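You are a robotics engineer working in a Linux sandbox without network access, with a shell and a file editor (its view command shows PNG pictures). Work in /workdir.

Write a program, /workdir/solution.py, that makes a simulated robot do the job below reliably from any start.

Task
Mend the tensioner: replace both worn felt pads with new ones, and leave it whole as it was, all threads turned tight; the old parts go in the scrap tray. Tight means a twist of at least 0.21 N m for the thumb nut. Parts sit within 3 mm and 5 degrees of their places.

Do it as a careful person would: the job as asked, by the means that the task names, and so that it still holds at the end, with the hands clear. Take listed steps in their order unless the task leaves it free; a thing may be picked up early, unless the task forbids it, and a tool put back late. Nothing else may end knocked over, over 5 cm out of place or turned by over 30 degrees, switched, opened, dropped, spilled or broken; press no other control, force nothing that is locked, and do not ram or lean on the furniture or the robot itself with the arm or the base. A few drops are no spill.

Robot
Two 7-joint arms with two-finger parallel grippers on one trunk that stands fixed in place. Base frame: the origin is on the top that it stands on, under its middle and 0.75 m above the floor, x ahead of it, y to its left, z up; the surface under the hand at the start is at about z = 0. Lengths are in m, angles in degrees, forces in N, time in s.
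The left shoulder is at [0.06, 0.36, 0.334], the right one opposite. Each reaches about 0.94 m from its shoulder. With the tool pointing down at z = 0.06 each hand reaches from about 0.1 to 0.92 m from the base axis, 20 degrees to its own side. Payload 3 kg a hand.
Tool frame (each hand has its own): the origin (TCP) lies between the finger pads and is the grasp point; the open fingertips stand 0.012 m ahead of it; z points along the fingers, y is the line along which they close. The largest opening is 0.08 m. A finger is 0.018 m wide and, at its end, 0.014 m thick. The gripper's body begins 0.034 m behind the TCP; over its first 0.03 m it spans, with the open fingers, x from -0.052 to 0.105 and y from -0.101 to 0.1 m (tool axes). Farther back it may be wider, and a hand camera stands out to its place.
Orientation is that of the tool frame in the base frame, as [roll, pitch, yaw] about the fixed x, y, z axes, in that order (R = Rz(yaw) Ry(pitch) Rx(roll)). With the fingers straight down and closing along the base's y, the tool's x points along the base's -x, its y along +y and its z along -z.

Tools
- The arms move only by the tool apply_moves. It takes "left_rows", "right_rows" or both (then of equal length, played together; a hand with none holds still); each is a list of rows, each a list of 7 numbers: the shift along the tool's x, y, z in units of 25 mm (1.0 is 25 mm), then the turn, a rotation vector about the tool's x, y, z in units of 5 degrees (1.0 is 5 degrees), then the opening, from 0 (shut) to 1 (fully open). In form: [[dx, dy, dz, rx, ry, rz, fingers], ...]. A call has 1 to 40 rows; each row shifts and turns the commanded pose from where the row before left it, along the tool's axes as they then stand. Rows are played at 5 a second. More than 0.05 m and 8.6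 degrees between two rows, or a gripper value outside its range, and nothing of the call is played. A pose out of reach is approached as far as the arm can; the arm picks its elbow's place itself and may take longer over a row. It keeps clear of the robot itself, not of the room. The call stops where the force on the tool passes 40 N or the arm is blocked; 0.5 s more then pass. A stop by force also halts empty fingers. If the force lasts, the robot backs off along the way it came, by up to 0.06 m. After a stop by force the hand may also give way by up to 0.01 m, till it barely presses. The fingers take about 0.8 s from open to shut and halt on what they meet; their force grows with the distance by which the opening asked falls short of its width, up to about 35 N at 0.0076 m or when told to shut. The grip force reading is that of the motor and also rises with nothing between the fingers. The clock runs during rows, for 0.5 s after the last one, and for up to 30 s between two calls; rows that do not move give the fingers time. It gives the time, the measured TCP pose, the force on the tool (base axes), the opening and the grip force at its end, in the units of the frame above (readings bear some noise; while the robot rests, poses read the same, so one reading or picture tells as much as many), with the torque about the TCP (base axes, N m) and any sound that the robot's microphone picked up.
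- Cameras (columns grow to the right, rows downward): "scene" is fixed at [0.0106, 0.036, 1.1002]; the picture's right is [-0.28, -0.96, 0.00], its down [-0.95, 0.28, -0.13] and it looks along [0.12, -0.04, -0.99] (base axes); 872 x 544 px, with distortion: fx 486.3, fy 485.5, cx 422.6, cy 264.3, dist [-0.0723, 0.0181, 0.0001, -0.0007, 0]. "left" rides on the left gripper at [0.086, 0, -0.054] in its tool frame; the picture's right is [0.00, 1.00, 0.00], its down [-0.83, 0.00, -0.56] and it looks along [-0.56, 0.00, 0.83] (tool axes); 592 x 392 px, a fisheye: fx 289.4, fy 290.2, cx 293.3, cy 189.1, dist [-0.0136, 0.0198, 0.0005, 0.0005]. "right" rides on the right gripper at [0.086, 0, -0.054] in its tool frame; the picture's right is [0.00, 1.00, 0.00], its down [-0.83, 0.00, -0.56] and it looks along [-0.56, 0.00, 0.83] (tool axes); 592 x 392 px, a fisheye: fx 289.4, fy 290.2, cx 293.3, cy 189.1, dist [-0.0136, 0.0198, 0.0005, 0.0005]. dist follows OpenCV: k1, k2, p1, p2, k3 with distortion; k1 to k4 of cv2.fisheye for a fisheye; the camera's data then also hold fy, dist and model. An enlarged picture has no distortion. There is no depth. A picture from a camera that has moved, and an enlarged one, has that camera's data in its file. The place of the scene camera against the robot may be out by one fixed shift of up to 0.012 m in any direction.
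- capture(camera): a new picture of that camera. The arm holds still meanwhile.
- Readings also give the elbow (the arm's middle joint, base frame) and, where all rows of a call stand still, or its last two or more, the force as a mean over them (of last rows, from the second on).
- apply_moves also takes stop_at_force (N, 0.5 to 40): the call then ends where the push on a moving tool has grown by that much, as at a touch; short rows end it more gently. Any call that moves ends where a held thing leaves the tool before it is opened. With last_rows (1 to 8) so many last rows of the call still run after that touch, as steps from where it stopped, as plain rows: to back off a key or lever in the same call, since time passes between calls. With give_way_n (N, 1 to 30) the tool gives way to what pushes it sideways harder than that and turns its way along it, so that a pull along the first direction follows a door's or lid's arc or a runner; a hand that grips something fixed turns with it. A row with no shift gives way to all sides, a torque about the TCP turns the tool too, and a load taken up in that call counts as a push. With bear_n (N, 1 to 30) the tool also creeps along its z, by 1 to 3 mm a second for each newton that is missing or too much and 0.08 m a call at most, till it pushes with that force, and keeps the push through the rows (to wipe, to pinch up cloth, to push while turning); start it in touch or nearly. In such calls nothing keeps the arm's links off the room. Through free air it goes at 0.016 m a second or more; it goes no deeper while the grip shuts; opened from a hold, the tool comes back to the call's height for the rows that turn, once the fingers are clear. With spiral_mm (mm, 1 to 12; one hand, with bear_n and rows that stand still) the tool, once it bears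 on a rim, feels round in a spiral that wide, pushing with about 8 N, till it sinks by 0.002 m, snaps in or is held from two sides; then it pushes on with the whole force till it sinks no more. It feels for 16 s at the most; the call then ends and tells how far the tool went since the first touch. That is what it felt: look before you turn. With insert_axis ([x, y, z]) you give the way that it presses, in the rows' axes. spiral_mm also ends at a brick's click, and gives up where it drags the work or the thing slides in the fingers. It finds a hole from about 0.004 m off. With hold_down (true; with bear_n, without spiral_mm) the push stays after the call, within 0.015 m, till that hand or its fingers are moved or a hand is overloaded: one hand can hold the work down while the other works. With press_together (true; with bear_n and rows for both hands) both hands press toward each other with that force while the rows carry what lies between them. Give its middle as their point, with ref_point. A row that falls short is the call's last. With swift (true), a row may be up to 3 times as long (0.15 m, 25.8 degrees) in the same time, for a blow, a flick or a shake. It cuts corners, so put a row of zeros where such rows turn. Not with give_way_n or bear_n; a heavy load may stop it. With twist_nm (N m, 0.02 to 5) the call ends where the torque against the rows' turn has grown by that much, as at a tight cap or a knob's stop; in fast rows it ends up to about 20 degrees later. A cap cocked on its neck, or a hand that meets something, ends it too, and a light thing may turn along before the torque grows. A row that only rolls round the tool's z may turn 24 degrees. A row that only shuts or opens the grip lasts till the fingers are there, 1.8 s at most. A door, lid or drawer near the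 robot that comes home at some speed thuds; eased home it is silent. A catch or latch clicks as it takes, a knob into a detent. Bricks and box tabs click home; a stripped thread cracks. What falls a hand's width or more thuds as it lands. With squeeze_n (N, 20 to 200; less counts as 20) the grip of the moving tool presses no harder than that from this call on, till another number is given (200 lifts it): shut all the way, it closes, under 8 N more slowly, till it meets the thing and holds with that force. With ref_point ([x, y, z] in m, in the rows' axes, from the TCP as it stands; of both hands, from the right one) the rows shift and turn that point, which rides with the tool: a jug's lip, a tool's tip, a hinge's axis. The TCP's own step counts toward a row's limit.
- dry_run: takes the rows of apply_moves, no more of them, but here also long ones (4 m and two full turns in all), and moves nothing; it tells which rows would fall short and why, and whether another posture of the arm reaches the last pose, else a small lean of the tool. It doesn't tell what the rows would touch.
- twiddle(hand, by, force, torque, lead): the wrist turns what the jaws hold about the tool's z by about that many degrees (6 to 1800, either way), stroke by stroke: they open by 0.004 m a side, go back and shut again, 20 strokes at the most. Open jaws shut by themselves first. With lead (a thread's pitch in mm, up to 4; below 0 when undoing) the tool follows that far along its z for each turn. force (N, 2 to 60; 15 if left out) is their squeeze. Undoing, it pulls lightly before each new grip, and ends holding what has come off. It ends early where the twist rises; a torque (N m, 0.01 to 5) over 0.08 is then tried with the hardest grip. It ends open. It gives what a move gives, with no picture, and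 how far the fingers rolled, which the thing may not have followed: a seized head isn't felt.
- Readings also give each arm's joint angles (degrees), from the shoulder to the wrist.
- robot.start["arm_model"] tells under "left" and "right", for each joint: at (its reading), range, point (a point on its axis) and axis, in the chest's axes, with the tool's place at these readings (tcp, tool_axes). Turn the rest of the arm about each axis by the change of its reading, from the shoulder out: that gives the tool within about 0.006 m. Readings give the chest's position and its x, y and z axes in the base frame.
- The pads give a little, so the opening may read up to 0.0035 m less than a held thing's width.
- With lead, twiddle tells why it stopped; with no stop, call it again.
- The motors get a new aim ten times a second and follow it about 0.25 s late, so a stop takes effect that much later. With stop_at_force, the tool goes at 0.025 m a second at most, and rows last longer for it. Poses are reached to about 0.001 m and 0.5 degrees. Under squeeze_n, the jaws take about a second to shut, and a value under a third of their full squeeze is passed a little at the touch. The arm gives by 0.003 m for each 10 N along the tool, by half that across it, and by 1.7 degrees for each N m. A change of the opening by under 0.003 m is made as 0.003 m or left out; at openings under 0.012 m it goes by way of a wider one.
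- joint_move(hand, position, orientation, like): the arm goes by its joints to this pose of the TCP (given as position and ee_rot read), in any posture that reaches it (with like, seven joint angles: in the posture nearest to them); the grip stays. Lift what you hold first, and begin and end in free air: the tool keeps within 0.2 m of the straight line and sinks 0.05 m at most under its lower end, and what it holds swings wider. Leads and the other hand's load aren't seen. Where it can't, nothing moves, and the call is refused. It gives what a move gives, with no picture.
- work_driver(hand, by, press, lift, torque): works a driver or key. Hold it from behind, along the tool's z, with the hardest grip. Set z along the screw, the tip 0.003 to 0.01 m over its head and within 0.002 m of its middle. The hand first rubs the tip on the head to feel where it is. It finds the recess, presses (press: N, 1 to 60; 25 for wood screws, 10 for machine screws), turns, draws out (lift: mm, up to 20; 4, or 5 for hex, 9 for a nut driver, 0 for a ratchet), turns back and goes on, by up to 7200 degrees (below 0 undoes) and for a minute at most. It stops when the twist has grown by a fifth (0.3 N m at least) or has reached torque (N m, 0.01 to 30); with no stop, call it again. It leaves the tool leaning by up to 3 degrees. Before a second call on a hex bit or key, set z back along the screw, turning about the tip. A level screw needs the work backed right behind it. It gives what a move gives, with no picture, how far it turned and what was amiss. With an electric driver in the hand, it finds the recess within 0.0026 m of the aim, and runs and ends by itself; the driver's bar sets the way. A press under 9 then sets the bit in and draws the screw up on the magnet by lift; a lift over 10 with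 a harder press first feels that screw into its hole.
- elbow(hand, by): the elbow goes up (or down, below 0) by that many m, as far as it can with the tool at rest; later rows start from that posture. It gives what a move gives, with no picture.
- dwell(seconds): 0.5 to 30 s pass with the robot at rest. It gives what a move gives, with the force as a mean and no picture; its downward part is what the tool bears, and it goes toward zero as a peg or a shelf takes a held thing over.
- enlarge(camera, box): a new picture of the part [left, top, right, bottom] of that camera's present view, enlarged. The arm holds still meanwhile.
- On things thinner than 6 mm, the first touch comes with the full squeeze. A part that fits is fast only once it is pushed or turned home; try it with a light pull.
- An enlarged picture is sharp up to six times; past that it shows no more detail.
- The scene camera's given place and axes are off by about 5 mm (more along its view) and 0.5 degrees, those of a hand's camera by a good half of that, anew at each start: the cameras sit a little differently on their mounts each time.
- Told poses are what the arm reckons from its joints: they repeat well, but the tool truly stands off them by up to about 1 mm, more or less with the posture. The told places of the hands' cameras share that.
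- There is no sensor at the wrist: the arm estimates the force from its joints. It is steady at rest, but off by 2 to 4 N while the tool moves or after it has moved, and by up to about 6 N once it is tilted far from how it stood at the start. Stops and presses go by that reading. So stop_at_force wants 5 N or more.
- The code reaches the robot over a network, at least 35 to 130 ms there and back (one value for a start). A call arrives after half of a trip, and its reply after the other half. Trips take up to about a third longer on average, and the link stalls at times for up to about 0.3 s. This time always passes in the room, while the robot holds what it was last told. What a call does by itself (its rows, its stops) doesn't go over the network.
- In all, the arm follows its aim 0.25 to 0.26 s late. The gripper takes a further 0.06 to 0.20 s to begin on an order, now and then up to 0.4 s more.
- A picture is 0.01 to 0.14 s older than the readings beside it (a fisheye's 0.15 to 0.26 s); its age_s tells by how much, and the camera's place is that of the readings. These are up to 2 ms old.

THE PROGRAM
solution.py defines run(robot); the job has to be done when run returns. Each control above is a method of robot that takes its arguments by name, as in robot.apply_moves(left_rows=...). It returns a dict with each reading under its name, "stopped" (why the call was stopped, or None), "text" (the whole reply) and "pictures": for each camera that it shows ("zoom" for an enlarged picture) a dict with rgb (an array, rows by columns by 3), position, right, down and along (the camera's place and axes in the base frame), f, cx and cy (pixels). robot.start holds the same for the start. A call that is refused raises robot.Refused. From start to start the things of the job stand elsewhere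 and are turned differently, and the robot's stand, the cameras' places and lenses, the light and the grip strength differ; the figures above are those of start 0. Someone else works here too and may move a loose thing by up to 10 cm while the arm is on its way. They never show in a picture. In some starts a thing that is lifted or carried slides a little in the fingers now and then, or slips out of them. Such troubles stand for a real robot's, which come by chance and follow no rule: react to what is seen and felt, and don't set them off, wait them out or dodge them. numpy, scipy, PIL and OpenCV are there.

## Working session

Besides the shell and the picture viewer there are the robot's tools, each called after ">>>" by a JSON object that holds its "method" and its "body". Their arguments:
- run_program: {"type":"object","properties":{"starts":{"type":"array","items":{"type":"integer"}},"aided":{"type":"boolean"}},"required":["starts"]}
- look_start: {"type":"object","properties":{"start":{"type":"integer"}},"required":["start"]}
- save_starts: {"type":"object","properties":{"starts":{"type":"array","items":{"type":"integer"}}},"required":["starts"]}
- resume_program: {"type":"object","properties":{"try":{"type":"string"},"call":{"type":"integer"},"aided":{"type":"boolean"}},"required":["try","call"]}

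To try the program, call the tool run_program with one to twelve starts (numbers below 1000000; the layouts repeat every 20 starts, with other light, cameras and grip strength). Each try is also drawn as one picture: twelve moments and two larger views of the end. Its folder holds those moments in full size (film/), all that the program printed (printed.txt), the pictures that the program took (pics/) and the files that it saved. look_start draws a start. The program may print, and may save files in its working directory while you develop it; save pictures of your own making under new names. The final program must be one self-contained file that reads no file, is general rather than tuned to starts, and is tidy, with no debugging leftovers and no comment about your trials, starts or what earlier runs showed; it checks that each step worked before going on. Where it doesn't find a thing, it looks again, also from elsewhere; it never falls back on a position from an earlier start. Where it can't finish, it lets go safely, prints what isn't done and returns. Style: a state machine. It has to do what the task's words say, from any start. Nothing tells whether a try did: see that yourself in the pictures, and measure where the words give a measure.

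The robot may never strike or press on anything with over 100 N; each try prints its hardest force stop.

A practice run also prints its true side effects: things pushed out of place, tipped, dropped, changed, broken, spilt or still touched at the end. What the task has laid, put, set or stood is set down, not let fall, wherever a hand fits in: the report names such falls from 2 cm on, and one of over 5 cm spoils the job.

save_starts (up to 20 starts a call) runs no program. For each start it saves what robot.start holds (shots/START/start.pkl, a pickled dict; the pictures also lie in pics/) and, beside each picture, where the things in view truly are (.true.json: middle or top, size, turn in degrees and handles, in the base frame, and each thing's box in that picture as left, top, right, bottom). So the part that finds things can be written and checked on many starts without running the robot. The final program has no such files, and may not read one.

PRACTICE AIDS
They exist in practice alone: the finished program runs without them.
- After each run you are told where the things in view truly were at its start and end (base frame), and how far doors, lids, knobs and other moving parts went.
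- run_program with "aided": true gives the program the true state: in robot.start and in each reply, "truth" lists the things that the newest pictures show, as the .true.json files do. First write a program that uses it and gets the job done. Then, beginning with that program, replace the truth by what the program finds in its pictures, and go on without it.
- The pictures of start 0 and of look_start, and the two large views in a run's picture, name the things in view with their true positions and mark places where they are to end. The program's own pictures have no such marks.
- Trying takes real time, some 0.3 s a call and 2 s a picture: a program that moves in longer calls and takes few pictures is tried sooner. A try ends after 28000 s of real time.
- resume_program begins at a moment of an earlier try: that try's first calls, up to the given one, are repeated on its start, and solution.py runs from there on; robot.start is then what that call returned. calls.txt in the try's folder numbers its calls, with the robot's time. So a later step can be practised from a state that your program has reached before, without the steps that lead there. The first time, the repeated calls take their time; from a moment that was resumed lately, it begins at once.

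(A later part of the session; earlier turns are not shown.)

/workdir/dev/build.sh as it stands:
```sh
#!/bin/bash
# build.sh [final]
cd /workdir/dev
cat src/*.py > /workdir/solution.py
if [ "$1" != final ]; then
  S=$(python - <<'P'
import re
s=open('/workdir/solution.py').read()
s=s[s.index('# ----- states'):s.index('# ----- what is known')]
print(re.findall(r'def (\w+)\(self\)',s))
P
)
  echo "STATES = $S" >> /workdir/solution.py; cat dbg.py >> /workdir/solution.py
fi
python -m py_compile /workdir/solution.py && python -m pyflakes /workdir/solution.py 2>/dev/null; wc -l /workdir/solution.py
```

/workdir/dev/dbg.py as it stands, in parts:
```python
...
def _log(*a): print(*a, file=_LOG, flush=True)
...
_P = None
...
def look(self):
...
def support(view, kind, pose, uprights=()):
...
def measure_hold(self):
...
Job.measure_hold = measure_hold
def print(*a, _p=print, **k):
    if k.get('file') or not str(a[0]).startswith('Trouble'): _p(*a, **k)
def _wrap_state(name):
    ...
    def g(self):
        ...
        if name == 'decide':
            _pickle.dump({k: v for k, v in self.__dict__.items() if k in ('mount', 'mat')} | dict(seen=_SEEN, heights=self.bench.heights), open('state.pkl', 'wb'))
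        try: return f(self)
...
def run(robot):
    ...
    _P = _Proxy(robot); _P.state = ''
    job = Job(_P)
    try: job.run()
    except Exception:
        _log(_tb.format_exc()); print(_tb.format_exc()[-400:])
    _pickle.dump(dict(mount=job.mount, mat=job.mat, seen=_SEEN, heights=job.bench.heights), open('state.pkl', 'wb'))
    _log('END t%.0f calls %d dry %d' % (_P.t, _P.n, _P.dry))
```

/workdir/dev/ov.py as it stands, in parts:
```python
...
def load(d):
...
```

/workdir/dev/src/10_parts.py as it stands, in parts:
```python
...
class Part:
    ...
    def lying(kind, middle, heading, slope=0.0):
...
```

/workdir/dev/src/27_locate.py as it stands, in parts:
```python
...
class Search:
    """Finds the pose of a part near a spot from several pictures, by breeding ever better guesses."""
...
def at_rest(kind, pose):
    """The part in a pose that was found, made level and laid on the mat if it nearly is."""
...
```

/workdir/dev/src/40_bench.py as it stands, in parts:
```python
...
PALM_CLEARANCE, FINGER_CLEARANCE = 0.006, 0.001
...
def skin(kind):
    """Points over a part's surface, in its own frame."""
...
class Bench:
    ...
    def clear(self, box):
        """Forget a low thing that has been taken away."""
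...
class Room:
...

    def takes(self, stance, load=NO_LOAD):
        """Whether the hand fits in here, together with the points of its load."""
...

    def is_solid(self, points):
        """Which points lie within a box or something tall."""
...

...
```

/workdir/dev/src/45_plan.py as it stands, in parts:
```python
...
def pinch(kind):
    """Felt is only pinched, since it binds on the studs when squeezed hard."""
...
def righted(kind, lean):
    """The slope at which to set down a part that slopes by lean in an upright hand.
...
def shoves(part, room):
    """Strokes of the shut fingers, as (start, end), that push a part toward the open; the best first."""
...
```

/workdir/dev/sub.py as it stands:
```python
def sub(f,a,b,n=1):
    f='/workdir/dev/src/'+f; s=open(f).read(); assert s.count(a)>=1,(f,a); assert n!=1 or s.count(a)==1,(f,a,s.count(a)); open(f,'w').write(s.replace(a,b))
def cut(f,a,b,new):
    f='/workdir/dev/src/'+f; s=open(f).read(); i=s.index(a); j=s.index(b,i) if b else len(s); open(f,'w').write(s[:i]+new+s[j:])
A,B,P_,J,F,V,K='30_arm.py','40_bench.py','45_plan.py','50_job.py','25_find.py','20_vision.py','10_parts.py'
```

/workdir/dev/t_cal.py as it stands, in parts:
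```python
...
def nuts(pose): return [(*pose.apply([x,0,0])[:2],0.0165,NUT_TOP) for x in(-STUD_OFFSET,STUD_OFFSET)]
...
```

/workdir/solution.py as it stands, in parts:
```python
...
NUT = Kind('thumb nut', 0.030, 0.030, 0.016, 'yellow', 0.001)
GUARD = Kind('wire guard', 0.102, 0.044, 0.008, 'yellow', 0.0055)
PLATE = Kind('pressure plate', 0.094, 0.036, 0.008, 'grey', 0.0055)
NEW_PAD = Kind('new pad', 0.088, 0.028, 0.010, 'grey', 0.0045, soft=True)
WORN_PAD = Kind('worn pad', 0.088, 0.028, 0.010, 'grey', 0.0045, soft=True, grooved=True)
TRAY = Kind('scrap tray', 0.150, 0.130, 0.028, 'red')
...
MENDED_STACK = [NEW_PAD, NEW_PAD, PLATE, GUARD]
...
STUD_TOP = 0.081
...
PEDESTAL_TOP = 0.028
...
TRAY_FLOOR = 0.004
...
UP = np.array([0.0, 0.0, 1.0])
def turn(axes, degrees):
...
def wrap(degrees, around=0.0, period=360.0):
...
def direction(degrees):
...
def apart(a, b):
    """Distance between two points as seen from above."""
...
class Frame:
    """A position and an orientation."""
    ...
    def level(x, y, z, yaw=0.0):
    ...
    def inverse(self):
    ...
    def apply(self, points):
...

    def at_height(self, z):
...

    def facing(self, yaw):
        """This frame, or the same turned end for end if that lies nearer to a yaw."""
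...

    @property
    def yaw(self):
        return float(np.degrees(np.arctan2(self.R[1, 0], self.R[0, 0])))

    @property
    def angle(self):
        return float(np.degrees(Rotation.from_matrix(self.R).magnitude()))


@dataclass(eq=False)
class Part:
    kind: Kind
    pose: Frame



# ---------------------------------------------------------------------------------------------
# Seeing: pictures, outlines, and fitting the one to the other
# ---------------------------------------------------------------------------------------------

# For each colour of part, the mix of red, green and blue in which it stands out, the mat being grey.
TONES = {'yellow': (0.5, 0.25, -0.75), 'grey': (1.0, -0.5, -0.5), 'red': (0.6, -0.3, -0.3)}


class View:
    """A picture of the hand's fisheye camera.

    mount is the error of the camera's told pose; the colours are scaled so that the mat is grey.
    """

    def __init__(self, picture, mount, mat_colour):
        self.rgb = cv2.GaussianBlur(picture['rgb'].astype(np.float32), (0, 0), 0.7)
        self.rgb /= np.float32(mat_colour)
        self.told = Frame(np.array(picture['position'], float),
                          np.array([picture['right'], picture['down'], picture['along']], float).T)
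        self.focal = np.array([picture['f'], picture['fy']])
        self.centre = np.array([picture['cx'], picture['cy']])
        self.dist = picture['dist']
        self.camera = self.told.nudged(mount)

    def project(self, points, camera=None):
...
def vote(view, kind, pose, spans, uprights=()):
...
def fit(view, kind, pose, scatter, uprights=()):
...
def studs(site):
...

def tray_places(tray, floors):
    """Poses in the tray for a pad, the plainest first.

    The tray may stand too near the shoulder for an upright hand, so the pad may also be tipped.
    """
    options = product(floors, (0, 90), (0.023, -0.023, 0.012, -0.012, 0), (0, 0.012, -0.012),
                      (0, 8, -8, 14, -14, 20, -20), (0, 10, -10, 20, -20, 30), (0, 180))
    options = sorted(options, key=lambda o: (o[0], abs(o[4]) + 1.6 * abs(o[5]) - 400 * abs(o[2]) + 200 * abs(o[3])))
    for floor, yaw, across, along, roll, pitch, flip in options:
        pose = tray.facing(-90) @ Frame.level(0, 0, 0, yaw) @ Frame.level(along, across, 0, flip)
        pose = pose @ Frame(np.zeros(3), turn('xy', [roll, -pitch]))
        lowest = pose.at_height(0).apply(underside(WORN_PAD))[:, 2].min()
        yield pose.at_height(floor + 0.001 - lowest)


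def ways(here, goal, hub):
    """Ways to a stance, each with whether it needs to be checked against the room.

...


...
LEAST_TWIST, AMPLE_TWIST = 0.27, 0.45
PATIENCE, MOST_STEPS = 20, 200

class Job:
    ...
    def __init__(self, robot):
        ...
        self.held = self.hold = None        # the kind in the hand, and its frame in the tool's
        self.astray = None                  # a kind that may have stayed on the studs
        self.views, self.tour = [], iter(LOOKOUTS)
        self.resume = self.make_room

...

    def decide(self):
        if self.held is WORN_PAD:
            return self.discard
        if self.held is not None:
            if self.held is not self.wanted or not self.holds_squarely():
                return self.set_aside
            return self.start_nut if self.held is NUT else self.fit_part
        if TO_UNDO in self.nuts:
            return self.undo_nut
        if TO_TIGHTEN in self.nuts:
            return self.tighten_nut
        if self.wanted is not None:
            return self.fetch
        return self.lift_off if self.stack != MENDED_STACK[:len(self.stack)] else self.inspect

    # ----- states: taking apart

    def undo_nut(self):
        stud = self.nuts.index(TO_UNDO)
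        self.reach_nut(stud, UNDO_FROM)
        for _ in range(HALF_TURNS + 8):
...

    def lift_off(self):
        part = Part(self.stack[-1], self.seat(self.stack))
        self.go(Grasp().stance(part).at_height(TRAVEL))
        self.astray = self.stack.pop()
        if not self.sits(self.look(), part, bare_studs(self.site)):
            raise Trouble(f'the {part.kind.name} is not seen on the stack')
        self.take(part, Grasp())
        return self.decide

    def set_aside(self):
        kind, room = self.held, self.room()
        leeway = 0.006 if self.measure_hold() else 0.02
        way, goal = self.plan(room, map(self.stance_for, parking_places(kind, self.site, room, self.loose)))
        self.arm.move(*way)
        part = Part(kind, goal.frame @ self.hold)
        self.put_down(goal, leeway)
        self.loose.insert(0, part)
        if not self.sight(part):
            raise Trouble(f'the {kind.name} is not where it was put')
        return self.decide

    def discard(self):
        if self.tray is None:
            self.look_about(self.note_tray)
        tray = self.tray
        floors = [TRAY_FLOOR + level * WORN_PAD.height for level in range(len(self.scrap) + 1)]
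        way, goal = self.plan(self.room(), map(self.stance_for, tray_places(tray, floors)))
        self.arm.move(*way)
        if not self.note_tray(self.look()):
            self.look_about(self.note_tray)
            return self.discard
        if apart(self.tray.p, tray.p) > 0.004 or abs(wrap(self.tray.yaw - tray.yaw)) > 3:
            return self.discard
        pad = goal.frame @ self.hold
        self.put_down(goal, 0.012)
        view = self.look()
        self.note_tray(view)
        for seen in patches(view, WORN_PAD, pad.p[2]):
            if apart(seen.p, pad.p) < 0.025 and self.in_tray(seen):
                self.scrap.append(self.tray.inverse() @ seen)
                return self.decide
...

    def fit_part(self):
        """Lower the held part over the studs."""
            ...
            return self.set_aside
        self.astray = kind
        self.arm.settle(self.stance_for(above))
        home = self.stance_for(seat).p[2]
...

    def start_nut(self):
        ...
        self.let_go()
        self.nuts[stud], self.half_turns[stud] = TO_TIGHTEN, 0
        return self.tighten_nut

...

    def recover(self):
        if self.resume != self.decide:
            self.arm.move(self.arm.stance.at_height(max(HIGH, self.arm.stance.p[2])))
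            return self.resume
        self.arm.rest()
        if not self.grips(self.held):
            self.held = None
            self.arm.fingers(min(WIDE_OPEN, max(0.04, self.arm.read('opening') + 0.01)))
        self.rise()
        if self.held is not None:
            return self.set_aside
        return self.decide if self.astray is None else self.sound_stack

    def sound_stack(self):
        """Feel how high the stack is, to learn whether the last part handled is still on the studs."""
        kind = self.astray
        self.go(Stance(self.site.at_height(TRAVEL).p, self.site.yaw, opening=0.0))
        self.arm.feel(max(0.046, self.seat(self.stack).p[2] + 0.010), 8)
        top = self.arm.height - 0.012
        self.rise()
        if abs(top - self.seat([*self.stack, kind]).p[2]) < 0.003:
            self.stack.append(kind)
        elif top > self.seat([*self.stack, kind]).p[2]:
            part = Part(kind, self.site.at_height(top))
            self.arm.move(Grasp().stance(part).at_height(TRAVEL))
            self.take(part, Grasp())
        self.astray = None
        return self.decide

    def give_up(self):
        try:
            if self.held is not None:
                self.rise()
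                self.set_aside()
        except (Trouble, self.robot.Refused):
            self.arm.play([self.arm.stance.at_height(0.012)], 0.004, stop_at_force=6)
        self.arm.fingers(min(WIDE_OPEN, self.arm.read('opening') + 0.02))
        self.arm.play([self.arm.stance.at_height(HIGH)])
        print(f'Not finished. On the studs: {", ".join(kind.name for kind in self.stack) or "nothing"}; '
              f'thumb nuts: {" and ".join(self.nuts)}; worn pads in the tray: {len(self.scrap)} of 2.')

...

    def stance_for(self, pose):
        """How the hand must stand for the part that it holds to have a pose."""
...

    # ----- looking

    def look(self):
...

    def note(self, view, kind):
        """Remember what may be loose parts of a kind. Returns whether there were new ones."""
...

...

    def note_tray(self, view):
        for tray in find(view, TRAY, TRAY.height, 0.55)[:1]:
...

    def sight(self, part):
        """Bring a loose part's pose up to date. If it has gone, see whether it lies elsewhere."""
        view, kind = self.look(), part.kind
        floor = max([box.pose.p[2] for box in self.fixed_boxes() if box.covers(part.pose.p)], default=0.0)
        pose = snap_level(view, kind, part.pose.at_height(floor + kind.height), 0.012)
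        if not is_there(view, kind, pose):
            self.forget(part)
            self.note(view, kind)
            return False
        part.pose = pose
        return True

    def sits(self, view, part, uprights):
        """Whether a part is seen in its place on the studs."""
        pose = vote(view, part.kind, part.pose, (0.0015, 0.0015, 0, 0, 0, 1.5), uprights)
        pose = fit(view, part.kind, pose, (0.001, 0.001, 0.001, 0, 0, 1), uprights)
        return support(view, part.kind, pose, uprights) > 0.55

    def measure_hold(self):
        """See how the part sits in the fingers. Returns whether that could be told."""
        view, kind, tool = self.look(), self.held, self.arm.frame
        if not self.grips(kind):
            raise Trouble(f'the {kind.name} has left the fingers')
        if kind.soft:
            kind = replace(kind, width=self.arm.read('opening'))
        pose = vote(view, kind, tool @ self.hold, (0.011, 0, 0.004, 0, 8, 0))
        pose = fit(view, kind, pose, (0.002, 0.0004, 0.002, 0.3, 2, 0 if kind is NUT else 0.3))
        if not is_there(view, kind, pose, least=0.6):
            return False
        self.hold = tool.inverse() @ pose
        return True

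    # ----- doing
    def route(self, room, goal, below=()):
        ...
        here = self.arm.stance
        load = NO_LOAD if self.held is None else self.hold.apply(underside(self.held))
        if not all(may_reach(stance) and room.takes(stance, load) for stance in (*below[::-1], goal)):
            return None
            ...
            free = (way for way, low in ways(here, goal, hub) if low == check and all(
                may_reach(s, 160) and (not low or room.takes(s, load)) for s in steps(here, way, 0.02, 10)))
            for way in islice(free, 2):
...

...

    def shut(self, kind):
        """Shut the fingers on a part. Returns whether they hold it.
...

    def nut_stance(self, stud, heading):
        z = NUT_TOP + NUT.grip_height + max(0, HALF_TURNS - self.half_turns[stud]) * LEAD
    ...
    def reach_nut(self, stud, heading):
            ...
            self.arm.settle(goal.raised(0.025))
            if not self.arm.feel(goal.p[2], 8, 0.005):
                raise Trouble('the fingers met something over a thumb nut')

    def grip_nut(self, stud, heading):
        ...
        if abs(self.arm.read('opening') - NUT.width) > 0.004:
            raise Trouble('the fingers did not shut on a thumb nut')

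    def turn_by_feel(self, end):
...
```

```bash
cd /workdir/dev/src; python - <<'E'
exec(open('../sub.py').read())
cut(B,"    def takes(self, stance, load=NO_LOAD):","    def is_solid(",'''    def takes(self, stance, load=NO_LOAD, opening=None):
        """Whether the hand fits in here, together with the points of its load."""
        tool, fingers = stance.frame, finger_points(stance.opening if opening is None else opening)
        return (self.has(tool.apply(PALM) - PALM_CLEARANCE * UP)
                and self.has(tool.apply(fingers) - FINGER_CLEARANCE * UP, 0.002)
                and self.has(tool.apply(load) + 0.004 * UP))

''')
cut(P_,"def tray_places(","def ways(",'''def tray_places(tray, floors):
    """Poses in the tray for a pad, each with the height of what it will rest on; the plainest first.

    The tray may stand too near the shoulder for an upright hand, so the pad may also be tipped.
    """
    def awkwardness(option):
        floor, _, across, along, roll, pitch, _ = option
        return floor, abs(roll) + 1.6 * abs(pitch) - 400 * abs(across) + 200 * abs(along)

    options = product(floors, (0, 90), (0.023, -0.023, 0.012, -0.012, 0), (0, 0.012, -0.012),
                      (0, 8, -8, 14, -14, 20, -20), (0, 10, -10, 20, -20, 30), (0, 180))
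    for floor, yaw, across, along, roll, pitch, flip in sorted(options, key=awkwardness):
        pose = tray.facing(-90) @ Frame.level(0, 0, 0, yaw) @ Frame.level(along, across, 0, flip)
        yield pose @ Frame(np.zeros(3), turn('xy', [roll, -pitch])), floor


''')
sub(J,"        self.astray = None                  # a kind that may have stayed on the studs\n",
      "        self.astray = None                  # the part to be searched for if the step fails\n")
cut(J,"    def decide(self):","    # ----- states: taking apart",'''    def decide(self):
        if self.held is WORN_PAD and self.holds_level():
            return self.discard
        if self.held is not None:
            if self.held is not self.wanted or not self.holds_squarely():
                return self.set_aside
            return self.start_nut if self.held is NUT else self.fit_part
        if self.astray is not None:
            return self.search
        if not all(part.lies_on_mat for part in self.loose):
            return self.fetch
        if TO_UNDO in self.nuts:
            return self.undo_nut
        if TO_TIGHTEN in self.nuts:
            return self.tighten_nut
        if self.wanted is not None:
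            return self.fetch
        return self.lift_off if self.stack != MENDED_STACK[:len(self.stack)] else self.inspect

''')
cut(J,"    def lift_off(self):","    def fit_part(self):",'''    def lift_off(self):
        part = Part(self.stack[-1], self.seat(self.stack))
        self.go(Grasp().stance(part).at_height(TRAVEL))
        self.stack.pop()
        self.astray = part
        if not self.sits(self.look(), part, bare_studs(self.site)):
            raise Trouble(f'the {part.kind.name} is not seen on the stack')
        self.take(part, Grasp())
        return self.decide

    def set_aside(self):
        """Put the held part down on the mat, as nearly flat and upright as the hand can."""
        kind, room, here = self.held, self.room(whole=True), self.arm.stance
        leeway = 0.006 if self.measure_hold() else 0.02
        slope = righted(kind, Part(kind, here.frame @ self.hold).slope(here.heading) - here.pitch)
        yaws = [here.heading, *range(-270, 90, 45)] if kind is NUT else (-90, -180, 0)
        places = (Part.lying(kind, pose.p, pose.yaw, slope).pose
                  for pose in parking_places(kind, yaws, self.site, room, self.loose))
        way, goal = self.plan(room, (self.stance_on(pose, 0.0) for pose in places))
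        self.arm.move(*way)
        self.put_down(goal, leeway)
        if abs(slope) < 3:
            self.astray = Part(kind, Frame.level(*self.astray.pose.p[:2], kind.height, self.astray.pose.yaw))
            if self.sight(self.astray):
                self.loose.insert(0, self.astray)
                self.astray = None
        return self.decide

    def discard(self):
        if self.tray is None:
            self.look_about(self.note_tray)
        tray = self.tray
        floors = [TRAY_FLOOR + level * WORN_PAD.height for level in range(len(self.scrap) + 1)]
        way, goal = self.plan(self.room(), starmap(self.stance_on, tray_places(tray, floors)))
        self.arm.move(*way)
        if not self.note_tray(self.look()):
            self.look_about(self.note_tray)
            return self.discard
        if apart(self.tray.p, tray.p) > 0.004 or abs(wrap(self.tray.yaw - tray.yaw)) > 3:
            return self.discard
        self.put_down(goal, 0.012)
        view, pad = self.look(), self.astray.pose
        self.note_tray(view)
        for seen in patches(view, WORN_PAD, pad.p[2]):
            if self.astray and apart(seen.p, pad.p) < 0.015 and self.in_tray(seen):
                self.scrap.append(self.tray.inverse() @ seen)
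                self.astray = None
        return self.decide

    # ----- states: putting together

    def fetch(self):
        """Pick up a part that has fallen awkwardly, or else the one that is wanted next."""
        part = self.sought
        if part is None:
            self.look_about(lambda view: self.note(view, self.wanted, 0.25))
            return self.fetch
        room = self.room(but=part)
        options = ((grasp, grasp.stance(part)) for grasp in grasps(part))
        options = {stance: grasp for grasp, stance in options if stance.opening <= WIDE_OPEN}
        try:
            way, goal = self.plan(room, (goal for goal in options if room.takes(goal, opening=part.kind.width)))
        except Trouble:
            return self.shove
        self.arm.move(*way)
        grasp, planned = options[goal], part.pose
        for reach in (0.012, 0.016) if part.lies_on_mat else ():
            seen = self.sight(part)
            if not seen or apart(part.pose.p, planned.p) > reach or abs(wrap(part.pose.yaw - planned.yaw)) > 8:
                self.arm.move(way[-1])
                if not seen:
                    self.loose.remove(part)
                    self.astray = part
                return self.decide
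            self.arm.move(grasp.stance(part).raised(NEAR))
        self.loose.remove(part)
        self.take(part, grasp)
        return self.decide

''')
sub(J,"""        self.astray = kind
        self.arm.settle(self.stance_for(above))""","""        self.arm.settle(self.stance_for(above))""")
sub(J,"""        self.nuts[stud], self.half_turns[stud] = TO_TIGHTEN, 0
""","""        self.nuts[stud], self.half_turns[stud], self.astray = TO_TIGHTEN, 0, None
""")
cut(J,"    def recover(self):","    def give_up(self):",'''    def recover(self):
        if self.resume != self.decide:
            self.arm.move(self.arm.stance.at_height(max(HIGH, self.arm.stance.p[2])))
            return self.resume
        self.arm.rest()
        if not self.grips(self.held):
            self.let_go()
        self.rise()
        return self.decide if self.held is None else self.set_aside

    def search(self):
        """Find out where a part has got to."""
        lost, self.astray = self.astray, None
        part = self.locate(lost)
        if part is None:
            self.refuted.append(lost)
            raise Trouble(f'the {lost.kind.name} is not near where it was')
        kind, seat = part.kind, self.seat([*self.stack, part.kind])
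        stud = int(np.argmin([apart(part.pose.p, stud) for stud in studs(self.site)]))
        if kind is NUT and part.tilt < 1 and apart(part.pose.p, studs(self.site)[stud]) < 0.004:
            self.nuts[stud], self.half_turns[stud] = TO_TIGHTEN if self.stack == MENDED_STACK else TO_UNDO, 0
        elif kind is not NUT and part.is_level and np.linalg.norm(part.pose.p - seat.p) < 0.004:
            self.stack.append(kind)
        elif kind is WORN_PAD and self.tray and self.in_tray(part.pose):
            self.scrap.append(self.tray.inverse() @ part.pose)
        else:
            self.loose.insert(0, part)
        return self.decide

    def shove(self):
        """Push a part that the fingers cannot get round toward the open."""
        noted = self.sought
        self.loose.remove(noted)
        part = self.locate(noted)
        if part is None:
            self.refuted.append(noted)
            return self.decide
        self.astray, room = part, self.room(but=part)
        if apart(part.middle, noted.middle) > 0.01:
            return self.search
        for start, end in shoves(part, room):
            way = self.route(room, hover_over(start), (start.raised(NEAR), start, start.toward(end, 0.5), end))
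            if way:
                self.arm.move(*way, start.raised(NEAR))
                if self.arm.feel(start.p[2], 8):
                    self.arm.play([end], 0.005, stop_at_force=12)
                    self.bench.clear(box_of(part))
                self.rise()
                return self.search
        raise Trouble(f'the hand cannot get at the {part.kind.name}')

''')
cut(J,"    @property\n    def scrapped(self):","    def stance_for(",'''    @property
    def sought(self):
        """The loose part to be picked up next, if one is known."""
        fallen = [part for part in self.loose if not part.lies_on_mat]
        return next(iter(fallen + [part for part in self.loose if part.kind is self.wanted]), None)

    @property
    def scrapped(self):
        return [Part(WORN_PAD, self.tray @ pose) for pose in self.scrap]

    def seat(self, stack):
        """The pose of the top part of a stack."""
        return self.site.at_height(PEDESTAL_TOP + sum(kind.height for kind in stack))

    def room(self, but=None, whole=False):
        """The room on the bench without one of the parts, or as it will be with the tensioner whole."""
        state = () if whole else (self.stack, [nut != OFF for nut in self.nuts])
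        boxes = tensioner_boxes(self.site, *state) + (tray_boxes(self.tray) if self.tray else [])
        boxes += [box_of(part) for part in self.loose + self.scrapped if part is not but]
        return Room(self.bench, boxes + self.taken * whole, [box_of(but)] if but else [])

    def in_tray(self, pose):
        return bool(Box(self.tray, TRAY.length, TRAY.width).covers(pose.apply(skin(WORN_PAD))).all())

    def grips(self, kind):
        """Whether the fingers are shut on something about as wide as a part of this kind."""
        return (kind is not None and 0.6 * kind.width < self.arm.read('opening') < kind.width + 0.008
                and self.arm.read('finger_force') > 1.0)

    @property
    def slide(self):
        """How the held part is off a plain hold."""
        return plain_hold(self.held).inverse() @ self.hold

    def holds_level(self):
        return self.slide.angle < 32 and abs(self.slide.R[2, 1]) < 0.1

    def holds_squarely(self):
        squeezed = self.held.soft and self.arm.stance.opening == 0
        return (abs(self.slide.p[0]) < 0.006 and abs(self.slide.p[2]) < 0.003 and not squeezed
                and Part(self.held, self.slide).tilt < 4)

''')
sub(J,"    # ----- looking\n",'''    def stance_on(self, pose, floor):
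        """The same, at the height at which the part, or else the hand, comes down on a floor."""
        stance = self.stance_for(pose)
        lowest = [stance.frame.apply(points)[:, 2].min() - clearance for points, clearance in (
            (self.hold.apply(skin(self.held)), 0), (finger_points(self.held.width + 0.01), FINGER_CLEARANCE + 0.0002),
            (PALM, PALM_CLEARANCE + 0.0002))]
        return stance.raised(floor - min(lowest))

    # ----- looking
''')
cut(J,"    def note(self, view, kind):","    def note_tray(",'''    def note(self, view, kind, least=0.5):
        """Remember what may be loose parts of a kind. Returns whether there were new ones."""
        count, room = len(self.loose), self.room()
        for guess in patches(view, kind, kind.height):
            known = any(apart(guess.p, part.pose.p) < 0.02 for part in self.loose + self.scrapped + self.refuted)
            if not known and apart(guess.p, self.site.p) > 0.035 and room.lies_open(kind, guess):
                pose = snap_level(view, kind, guess, 0.008)
                if support(view, kind, pose) > least:
                    self.loose.append(Part(kind, pose))
        return len(self.loose) > count

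''')
cut(J,"    def sight(self, part):","    def sits(",'''    def sight(self, part):
        """Bring the pose of a part on the mat up to date. Returns whether it is still there."""
        view = self.look()
        pose = snap_level(view, part.kind, part.pose, 0.012)
        if not is_there(view, part.kind, pose):
            return False
        part.pose = pose
        return True

    def locate(self, part):
        """Look from all sides round the place where a part was. Returns it as it now lies, or None."""
        spot = part.middle
        for _ in range(2):
            views, room = [], self.room(but=part)
            headings = natural_heading(spot) + np.arange(-120, 121, 60)
            for heading in headings[::1 if self.arm.stance.heading < headings[2] else -1]:
                lookouts = (Stance(np.array([*spot[:2], z]) + 0.03 * direction(heading), heading)
                            for z in (0.15, 0.22, HIGH))
                if way := next(filter(None, (self.route(room, lookout) for lookout in lookouts)), None):
                    self.arm.move(*way)
                    views.append(self.look())
            if len(views) < 2:
                raise Trouble('there is no room to look')
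            pose, sureness = Search(views, part.kind, spot, self.room(but=part)).run()
            if sureness > SURE and apart(pose.p, spot) < 0.08:
                break
            if apart(pose.p, spot) < 0.03:
                break
            spot = pose.p
        return at_rest(part.kind, pose) if sureness > SURE else None

''')
cut(J,"        if kind.soft:\n            kind = replace(kind, width","        if not is_there(view, kind, pose, least=0.6)",'''        if self.slide.angle > 45:
            return False
        if kind.soft:       # which is squeezed, and may stay a little askew
            kind = replace(kind, width=min(self.arm.read('opening'), kind.width))
        pose = vote(view, kind, tool @ self.hold, (0.011, 0, 0.004, 0, 8, 6 * kind.soft))
        spin = 0 if kind is NUT else 2 if kind.soft else 0.3
        pose = fit(view, kind, pose, (0.002, 0.0004, 0.002, 0.3, 2, spin))
''')
sub(J,"""        load = NO_LOAD if self.held is None else self.hold.apply(underside(self.held))
        if not all(may_reach(stance) and room.takes(stance, load) for""","""        load = (self.hold.apply(skin(self.held)), self.held.width + 0.01) if self.held else ()
        if not all(may_reach(stance) and room.takes(stance, *load) for""")
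sub(J,"room.takes(s, load)","room.takes(s, *load)")
cut(J,"    def shut(self, kind):","    def nut_stance(",'''    def shut(self, part):
        """Shut the fingers on a part. Returns whether they hold it.

        To pinch felt they start from close by, and again if they have overshot.
        """
        if not (part.kind.soft and part.is_level):
            self.arm.fingers(0.0)
            return self.grips(part.kind)
        for gap in (0.003, 0.004, 0.0025, 0.005):
            self.arm.fingers(part.kind.width + gap)
            self.arm.fingers(pinch(part.kind))
            self.arm.rest()
            if 1.8 < self.arm.read('finger_force') < 7:
                break
        return self.grips(part.kind)

    def take(self, part, grasp):
        """Shut the fingers on a part and lift it, slowly as long as it may be on the studs."""
        kind, goal, self.astray = part.kind, grasp.stance(part), part
        self.arm.settle(goal.raised(NEAR))
        if not self.arm.feel(goal.p[2], 8) and self.arm.height > goal.p[2] + 0.003:
            raise Trouble(f'the fingers met something over the {kind.name}')
        if not self.shut(part):
            raise Trouble(f'the fingers did not shut on the {kind.name}')
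        self.held, self.hold = kind, grasp.hold(part)
        self.tour, self.refuted = iter(LOOKOUTS), []
        self.bench.clear(box_of(part))
        on_studs = apart(goal.p, self.site.p) < 0.06
        if not self.arm.feel(max(goal.p[2] + 0.02, (STUD_TOP + 0.025) * on_studs), 15, 0.004):
            raise Trouble(f'the {kind.name} is caught')
        self.arm.move(replace(hover_over(goal), opening=self.arm.stance.opening), shift=0.02)
        if not self.grips(kind):
            raise Trouble(f'the {kind.name} has left the fingers')

    def put_down(self, goal, leeway):
        kind = self.held
        self.arm.move(goal.raised(NEAR), shift=0.02)
        self.arm.feel(goal.p[2] - (0.0005 if kind.soft else 0.004))
        if self.arm.height > goal.p[2] + leeway:
            self.taken.append(box_of(Part(kind, self.arm.frame @ self.hold)))
            raise Trouble(f'something lies where the {kind.name} was to go')
        self.let_go()
        goal = replace(goal, opening=self.arm.stance.opening)
        self.arm.move(goal.raised(NEAR), hover_over(goal), shift=0.02)

    def let_go(self):
        """Open the fingers a little. What they held is astray until it has been seen again."""
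        opening = self.arm.read('opening')
        if self.held is not None:
            self.astray, opening = Part(self.held, self.arm.frame @ self.hold), max(opening, self.held.width)
        self.held = self.hold = None
        self.arm.fingers(min(WIDE_OPEN, opening + 0.01))

''')
sub(J,"""            if not self.arm.feel(goal.p[2], 8, 0.005):
                raise Trouble('the fingers met something over a thumb nut')
""","""            if not self.arm.feel(goal.p[2], 8, 0.005):
                self.miss_nut(stud)
""")
sub(J,"""            raise Trouble('the fingers did not shut on a thumb nut')
""","""            self.miss_nut(stud)

    def miss_nut(self, stud):
        if self.half_turns[stud] < 3:       # so loose that it may have come off
            self.nuts[stud], self.astray = OFF, Part(NUT, Frame.level(*studs(self.site)[stud]))
        raise Trouble('the fingers did not get hold of a thumb nut')
""")
sub(J,"PATIENCE, MOST_STEPS = 20, 200","SURE = 0.45\nPATIENCE, MOST_STEPS = 20, 200")
E
cd ..; python - <<'E'
s=open('dbg.py').read()
s=s.replace("def print(*a,",'''_srun = Search.run
def _search_run(self):
    pose, sure = _srun(self); part = Part(self.kind, pose)
    _log('  SEARCH', self.kind.name, [v.n for v in self.views], 'sure %.2f' % sure, (pose.apply([0, 0, -self.kind.height / 2]) * 1000).round().tolist(), 'tilt %.0f bearing %.0f' % (part.tilt, part.bearing))
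    _SEARCHES.append(dict(ns=[v.n for v in self.views], kind=self.kind.name, p=pose.p, R=pose.R, sure=sure, spot=self.cells[len(self.cells) // 2, len(self.cells) // 2, 0], boxes=[(b.pose.p, b.pose.R, b.length, b.width) for b in _ROOM[0].boxes], heights=_ROOM[0].heights.astype(np.float16), truth=_P.truth))
    return pose, sure
Search.run = _search_run
_SEARCHES, _ROOM = [], [None]
_sinit = Search.__init__
def _search_init(self, views, kind, spot, room):
    _ROOM[0] = room; _sinit(self, views, kind, spot, room)
Search.__init__ = _search_init
_take = Job.take
def take(self, part, grasp):
    _log('  take', part.kind.name, 'tilt %.0f' % part.tilt, grasp); return _take(self, part, grasp)
Job.take = take
def print(*a,''',1)
s=s.replace("dict(seen=_SEEN, heights","dict(searches=_SEARCHES, seen=_SEEN, heights").replace("seen=_SEEN, heights=job","searches=_SEARCHES, seen=_SEEN, heights=job")
s=s.replace("    job = Job(_P)\n","    job = _P.job = Job(_P)\n")
open('dbg.py','w').write(s)
E
cat > juggle.py <<'E'

# test mode: drop parts on purpose near the tensioner and let the program recover them
PATIENCE, MOST_STEPS = 40, 600
_decide = Job.decide
_DROPS = dict(DROPS)
def decide(self):
    if not hasattr(self, 'rng'): self.rng = np.random.default_rng(int(abs(self.robot.start['right_position'][0]) * 1e4) + SEED)
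    todo = [k for k in (NUT, GUARD, PLATE, WORN_PAD, NEW_PAD) if _DROPS.get(k.name)]
    if self.held in todo and self.holds_squarely() and not getattr(self, 'falling', False):
        _DROPS[self.held.name] -= 1; kind = self.held
        far = self.rng.uniform(0.004, 0.062); side = self.rng.choice([-1, 1]) * 0.032 * (kind is NUT) + self.rng.normal(0, 0.008)
        p = self.site.at_height(TRAVEL).p + [-far, side, 0]
        self.rise(); self.go(Stance(p, -90 + self.rng.normal(0, 8), opening=self.arm.stance.opening))
        _log('DROP', kind.name, _P.n, 'far %.0f side %.0f' % (far * 1000, side * 1000)); self.falling = True
        op = self.arm.stance.opening; self.arm.fingers(kind.width + 0.02); self.arm.fingers(op)
        raise Trouble('test drop')
    if self.held is None and self.astray is None and all(p.lies_on_mat for p in self.loose):
        self.falling = False
        if not todo and STOP: return None
        for part in self.loose:
            if part.kind in todo and part.kind is not NEW_PAD or part.kind is NEW_PAD and todo == [NEW_PAD]:
                self.force_kind = part.kind; return self.fetch
    self.force_kind = None
    return _decide(self)
decide.__name__ = 'decide'
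Job.decide = decide
_wanted = Job.wanted.fget
Job.wanted = property(lambda self: getattr(self, 'force_kind', None) or _wanted(self))
E
cat > jg.sh <<'E'
#!/bin/bash
# jg.sh "{'thumb nut':6}" seed stop
/workdir/dev/build.sh; echo "DROPS, SEED, STOP = $1, ${2:-0}, ${3:-True}" >> /workdir/solution.py; cat /workdir/dev/juggle.py >> /workdir/solution.py
E
chmod +x jg.sh; ./jg.sh "{'thumb nut':5}"
```

```text
1835 /workdir/solution.py
```

>>> {"method": "run_program", "body": {"starts": [301,302,303,306], "aided": true}}

```text
start 301: the program ran to its end; ended at 417 s after 406 calls; force stops 0; side effects: pressed on wally+ with the arm or base; picture: runs/025_start301/film.png
truly, at the start (base frame, m): felt pad middle [0.374, 0.242, 0.005], turned 108.0 degrees; felt pad middle [0.207, 0.12, 0.005], turned -106.0 degrees; wire guard middle [0.287, -0.02, 0.06], turned -90.0 degrees; thumb nut middle [0.287, 0.012, 0.072], turned -90.0 degrees; thumb nut middle [0.287, -0.052, 0.072], turned -90.0 degrees; worn felt pad middle [0.287, -0.02, 0.033], turned -90.0 degrees; worn felt pad middle [0.287, -0.02, 0.043], turned -90.0 degrees; scrap tray top [0.307, -0.31, 0.004], turned -90.0 degrees; leaflet middle [0.566, 0.032, 0.133], turned -87.0 degrees; stock carton middle [0.647, -0.54, 0.05], turned -87.0 degrees; scrap tray middle [0.307, -0.31, 0.014], turned -90.0 degrees
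truly, at the end (base frame, m): felt pad middle [0.374, 0.242, 0.005], turned 108.0 degrees; felt pad middle [0.207, 0.12, 0.005], turned -106.0 degrees; wire guard middle [0.287, -0.02, 0.06], turned -90.0 degrees; thumb nut middle [0.287, 0.012, 0.072], turned -90.0 degrees; thumb nut middle [0.528, -0.303, 0.008], turned 175.0 degrees; worn felt pad middle [0.287, -0.02, 0.033], turned -90.0 degrees; worn felt pad middle [0.287, -0.02, 0.043], turned -90.0 degrees; scrap tray top [0.307, -0.31, 0.004], turned -90.0 degrees; scrap tray middle [0.307, -0.31, 0.014], turned -90.0 degrees; stock carton middle [0.647, -0.54, 0.05], turned -87.0 degrees; leaflet middle [0.566, 0.032, 0.133], turned -87.0 degrees
Not finished. On the studs: worn pad, worn pad, pressure plate, wire guard; thumb nuts: off and to undo; worn pads in the tray: 0 of 2.

start 302: the program ran to its end; ended at 962 s after 1106 calls; force stops 0; side effects: none; picture: runs/025_start302/film.png
truly, at the start (base frame, m): felt pad middle [0.188, 0.248, 0.005], turned -31.0 degrees; felt pad middle [0.382, 0.24, 0.005], turned 130.0 degrees; pressure plate middle [0.287, 0.08, 0.052], turned -90.0 degrees; wire guard middle [0.287, 0.08, 0.06], turned -90.0 degrees; thumb nut middle [0.287, 0.112, 0.072], turned -90.0 degrees; thumb nut middle [0.287, 0.048, 0.072], turned -90.0 degrees; worn felt pad middle [0.287, 0.08, 0.033], turned -90.0 degrees; worn felt pad middle [0.287, 0.08, 0.043], turned -90.0 degrees; scrap tray top [0.307, -0.21, 0.004], turned -90.0 degrees; leaflet middle [0.54, 0.002, 0.133], turned -88.0 degrees; scrap tray middle [0.307, -0.21, 0.014], turned -90.0 degrees
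truly, at the end (base frame, m): 
Not finished. On the studs: worn pad, worn pad, pressure plate, wire guard; thumb nuts: off and to undo; worn pads in the tray: 0 of 2.

start 303: the program ran to its end; ended at 1450 s after 2777 calls; force stops 0; side effects: wt nut1 on the floor; picture: runs/025_start303/film.png
truly, at the start (base frame, m): felt pad middle [0.119, 0.167, 0.005], turned -85.0 degrees; felt pad middle [0.403, 0.153, 0.005], turned -73.0 degrees; pressure plate middle [0.287, -0.02, 0.052], turned -90.0 degrees; wire guard middle [0.287, -0.02, 0.06], turned -90.0 degrees; thumb nut middle [0.287, 0.012, 0.072], turned -90.0 degrees; thumb nut middle [0.287, -0.052, 0.072], turned -90.0 degrees; worn felt pad middle [0.287, -0.02, 0.033], turned -90.0 degrees; worn felt pad middle [0.287, -0.02, 0.043], turned -90.0 degrees; scrap tray top [0.307, -0.31, 0.004], turned -90.0 degrees; leaflet middle [0.589, -0.108, 0.133], turned -80.0 degrees; scrap tray middle [0.307, -0.31, 0.014], turned -90.0 degrees; stock carton middle [0.647, -0.54, 0.05], turned -87.0 degrees
truly, at the end (base frame, m): felt pad middle [0.119, 0.167, 0.005], turned -85.0 degrees; felt pad middle [0.403, 0.153, 0.005], turned -73.0 degrees; pressure plate middle [0.287, -0.02, 0.052], turned -90.0 degrees; wire guard middle [0.287, -0.02, 0.06], turned -90.0 degrees; thumb nut middle [0.192, 0.014, 0.008], turned -86.0 degrees; thumb nut middle [-1.634, -1.167, -0.735], turned 36.0 degrees; worn felt pad middle [0.287, -0.02, 0.033], turned -90.0 degrees; worn felt pad middle [0.287, -0.02, 0.043], turned -90.0 degrees; scrap tray top [0.307, -0.31, 0.004], turned -90.0 degrees
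Not finished. On the studs: worn pad, worn pad, pressure plate, wire guard; thumb nuts: off and off; worn pads in the tray: 0 of 2.

start 306: the program ran to its end; ended at 458 s after 436 calls; force stops 0; side effects: pressed on wally+ with the arm or base; picture: runs/025_start306/film.png
truly, at the start (base frame, m): felt pad middle [0.383, 0.369, 0.005], turned -66.0 degrees; felt pad middle [0.163, 0.22, 0.005], turned 10.0 degrees; pressure plate middle [0.287, 0.18, 0.052], turned -90.0 degrees; wire guard middle [0.287, 0.18, 0.06], turned -90.0 degrees; thumb nut middle [0.287, 0.212, 0.072], turned -90.0 degrees; thumb nut middle [0.287, 0.148, 0.072], turned -90.0 degrees; worn felt pad middle [0.287, 0.18, 0.033], turned -90.0 degrees; worn felt pad middle [0.287, 0.18, 0.043], turned -90.0 degrees; scrap tray top [0.307, -0.11, 0.004], turned -90.0 degrees; leaflet middle [0.56, 0.287, 0.133], turned -91.0 degrees
truly, at the end (base frame, m): felt pad middle [0.383, 0.369, 0.005], turned -66.0 degrees; felt pad middle [0.163, 0.22, 0.005], turned 10.0 degrees; pressure plate middle [0.287, 0.18, 0.052], turned -90.0 degrees; wire guard middle [0.287, 0.18, 0.06], turned -90.0 degrees; thumb nut middle [0.287, 0.212, 0.072], turned -90.0 degrees; thumb nut middle [0.541, -0.064, 0.008], turned 167.0 degrees; worn felt pad middle [0.287, 0.18, 0.033], turned -90.0 degrees; worn felt pad middle [0.287, 0.18, 0.043], turned -90.0 degrees; scrap tray top [0.307, -0.11, 0.004], turned -90.0 degrees; scrap tray middle [0.307, -0.11, 0.014], turned -90.0 degrees; stock carton middle [0.647, -0.34, 0.05], turned -87.0 degrees; leaflet middle [0.56, 0.287, 0.133], turned -91.0 degrees
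Not finished. On the studs: worn pad, worn pad, pressure plate, wire guard; thumb nuts: off and to undo; worn pads in the tray: 0 of 2.
```

```bash
cd /workdir; cat > dev/dr.sh <<'E'
#!/bin/bash
# dr.sh run_start [n] : drops, searches, takes, troubles
python - "$@" <<'P'
import sys,re
n=int(sys.argv[2]) if len(sys.argv)>2 else 40; skip=int(sys.argv[3]) if len(sys.argv)>3 else 0; last=''; out=[]
for l in open(f'/workdir/runs/{sys.argv[1]}/log.txt'):
    l=l.strip()
    if l.startswith('truth'): last=l
    if l.startswith('SEARCH'):
        k={'thumb':'thum','wire':'wire','pressure':'pres','new':'felt','worn':'worn'}[l.split()[1]]
        out.append('  '+re.sub(r'\.0|,','',l[7:])+' | '+' '.join(t[4:] for t in last.split() if t.startswith(k)))
    elif l.startswith('take'): out.append('  '+re.sub(r'\w+=','',l))
    elif l.startswith('TROUBLE') and 'test drop' not in l or l.startswith('DROP') or l.startswith('STATE shove'): out.append(re.sub(r'stopped in row \d+ \(right hand\): |; the comm.*','',l)[:100])
print('\n'.join(out[skip:skip+n]))
P
E
chmod +x dev/dr.sh; for s in 301 302 303 306; do echo == $s; dev/dr.sh 025_start$s 16; done
```

```text
== 301
  take thumb nut tilt 0 Grasp(0, 0, 0, 0, 0, 0.016)
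DROP thumb nut 85 far 50 side 46
  thumb nut [95 99 103 107 111] sure 0.59 [218 27 7] tilt 176 bearing 52 | [287,12,72]/-90.0/0 [218,26,8]/18.0/180
  take thumb nut tilt 180 Grasp(0, 0, -19, 90, -0.002, 0.016)
TROUBLE set_aside 124 the arm was blocked (hand on something outside)
TROUBLE set_aside 131 the arm was blocked (hand on something outside)
TROUBLE set_aside 138 the arm was blocked (hand on something outside)
TROUBLE set_aside 145 the arm was blocked (hand on something outside)
TROUBLE set_aside 152 the arm was blocked (hand on something outside)
TROUBLE set_aside 159 the arm was blocked (hand on something outside)
TROUBLE set_aside 166 the arm was blocked (hand on something outside)
TROUBLE set_aside 173 the arm was blocked (hand on something outside)
TROUBLE set_aside 180 the arm was blocked (hand on something outside)
TROUBLE set_aside 187 the arm was blocked (hand on something outside)
TROUBLE set_aside 194 the arm was blocked (hand on something outside)
TROUBLE set_aside 201 the arm was blocked (hand on something outside)
== 302
  take thumb nut tilt 0 Grasp(0, 0, 0, 0, 0, 0.016)
DROP thumb nut 85 far 23 side -33
  thumb nut [95 99 103 107 111] sure 0.60 [168 50 5] tilt 12 bearing -84 | [287,112,72]/-90.0/0 [168,48,8]/52.0/180
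  thumb nut [115 119 123 127 131] sure 0.57 [168 48 6] tilt 19 bearing -131 | [287,112,72]/-90.0/0 [168,48,8]/52.0/180
  take thumb nut tilt 19 Grasp(0, 0, 0, 0, 0.002, 0.016)
TROUBLE set_aside 146 something lies where the thumb nut was to go
  thumb nut [171 175 179 183 187] sure 0.58 [224 -48 6] tilt 19 bearing 47 | [287,112,72]/-90.0/0 [225,-48,8]/48.0/180
  take thumb nut tilt 19 Grasp(0, 0, 0, 180, 0.002, 0.016)
TROUBLE set_aside 202 the arm fell short
  thumb nut [245 249 253 257 261] sure 0.55 [285 -72 6] tilt 19 bearing -149 | [287,112,72]/-90.0/0 [215,-56,115]/48.0/161
  take thumb nut tilt 19 Grasp(0, 0, 0, 0, 0.002, 0.016)
  thumb nut [291 295 299 303 307] sure 0.57 [224 -46 6] tilt 19 bearing -141 | [287,112,72]/-90.0/0 [223,-46,8]/119.0/180
  take thumb nut tilt 19 Grasp(0, 0, 0, 0, 0, 0.016)
  thumb nut [338 342 346 350 354] sure 0.57 [224 -45 6] tilt 19 bearing -138 | [287,112,72]/-90.0/0 [223,-46,113]/118.0/180
  take thumb nut tilt 19 Grasp(0, 0, 0, 0, 0, 0.016)
  thumb nut [385 389 393 397 401] sure 0.54 [223 -47 4] tilt 10 bearing -58 | [287,112,72]/-90.0/0 [223,-48,8]/117.0/180
== 303
  take thumb nut tilt 0 Grasp(0, 0, 0, 0, 0, 0.016)
DROP thumb nut 83 far 36 side -33
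  thumb nut [93 97 101 105 109] sure 0.27 [279 -21 73] tilt 54 bearing 179 | [287,12,72]/-90.0/0 [-1634,-1167,-735]/36.0/90
  thumb nut [113 117 121 125 129] sure 0.27 [290 -33 72] tilt 40 bearing -3 | [287,12,72]/-90.0/0 [-1634,-1167,-735]/36.0/90
TROUBLE search 129 the thumb nut is not near where it was
TROUBLE set_aside 172 the held thing left the tool
  thumb nut [180 184 188 192 196] sure 0.65 [224 -26 8] tilt 5 bearing -98 | [225,-27,8]/143.0/0 [-1634,-1167,-735]/36.0/90
  take thumb nut tilt 0 Grasp(0, 0, 0, 270, 0, 0.016)
DROP thumb nut 213 far 52 side 38
  thumb nut [223 227 231 235 239] sure 0.63 [230 20 8] tilt 2 bearing -88 | [231,20,8]/-142.0/0 [-1634,-1167,-735]/36.0/90
  take thumb nut tilt 0 Grasp(0, 0, 0, 270, 0, 0.016)
DROP thumb nut 257 far 48 side -29
  thumb nut [267 271 275 279 283] sure 0.61 [200 -47 8] tilt 177 bearing 125 | [202,-48,8]/-127.0/180 [-1634,-1167,-735]/36.0/90
  take thumb nut tilt 180 Grasp(0, 0, -19, 120, -0.002, 0.016)
  thumb nut [395 399 403 407 411] sure 0.58 [215 139 14] tilt 89 bearing -149 | [215,138,15]/-59.0/90 [-1634,-1167,-735]/36.0/90
TROUBLE fetch 413 the arm fell short
== 306
TROUBLE set_aside 62 the held thing left the tool
  thumb nut [70 74 78 82 86] sure 0.63 [244 87 8] tilt 8 bearing -139 | [287,212,72]/-90.0/0 [243,86,8]/171.0/0
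  take thumb nut tilt 0 Grasp(0, 0, 0, 300, 0, 0.016)
DROP thumb nut 103 far 4 side -36
  thumb nut [113 117 121 125 129] sure 0.71 [209 66 4] tilt 4 bearing 55 | [287,212,72]/-90.0/0 [210,66,8]/77.0/180
  thumb nut [133 137 141 145 149] sure 0.58 [210 66 7] tilt 175 bearing 159 | [287,212,72]/-90.0/0 [210,66,8]/77.0/180
  take thumb nut tilt 180 Grasp(0, 0, -25, 150, -0.002, 0.016)
TROUBLE set_aside 161 the arm was blocked (hand on something outside)
TROUBLE set_aside 168 the arm was blocked (hand on something outside)
TROUBLE set_aside 175 the arm was blocked (hand on something outside)
TROUBLE set_aside 182 the arm was blocked (hand on something outside)
TROUBLE set_aside 189 the arm was blocked (hand on something outside)
TROUBLE set_aside 196 the arm was blocked (hand on something outside)
TROUBLE set_aside 203 the arm was blocked (hand on something outside)
TROUBLE set_aside 210 the arm was blocked (hand on something outside)
TROUBLE set_aside 217 the arm was blocked (hand on something outside)
```

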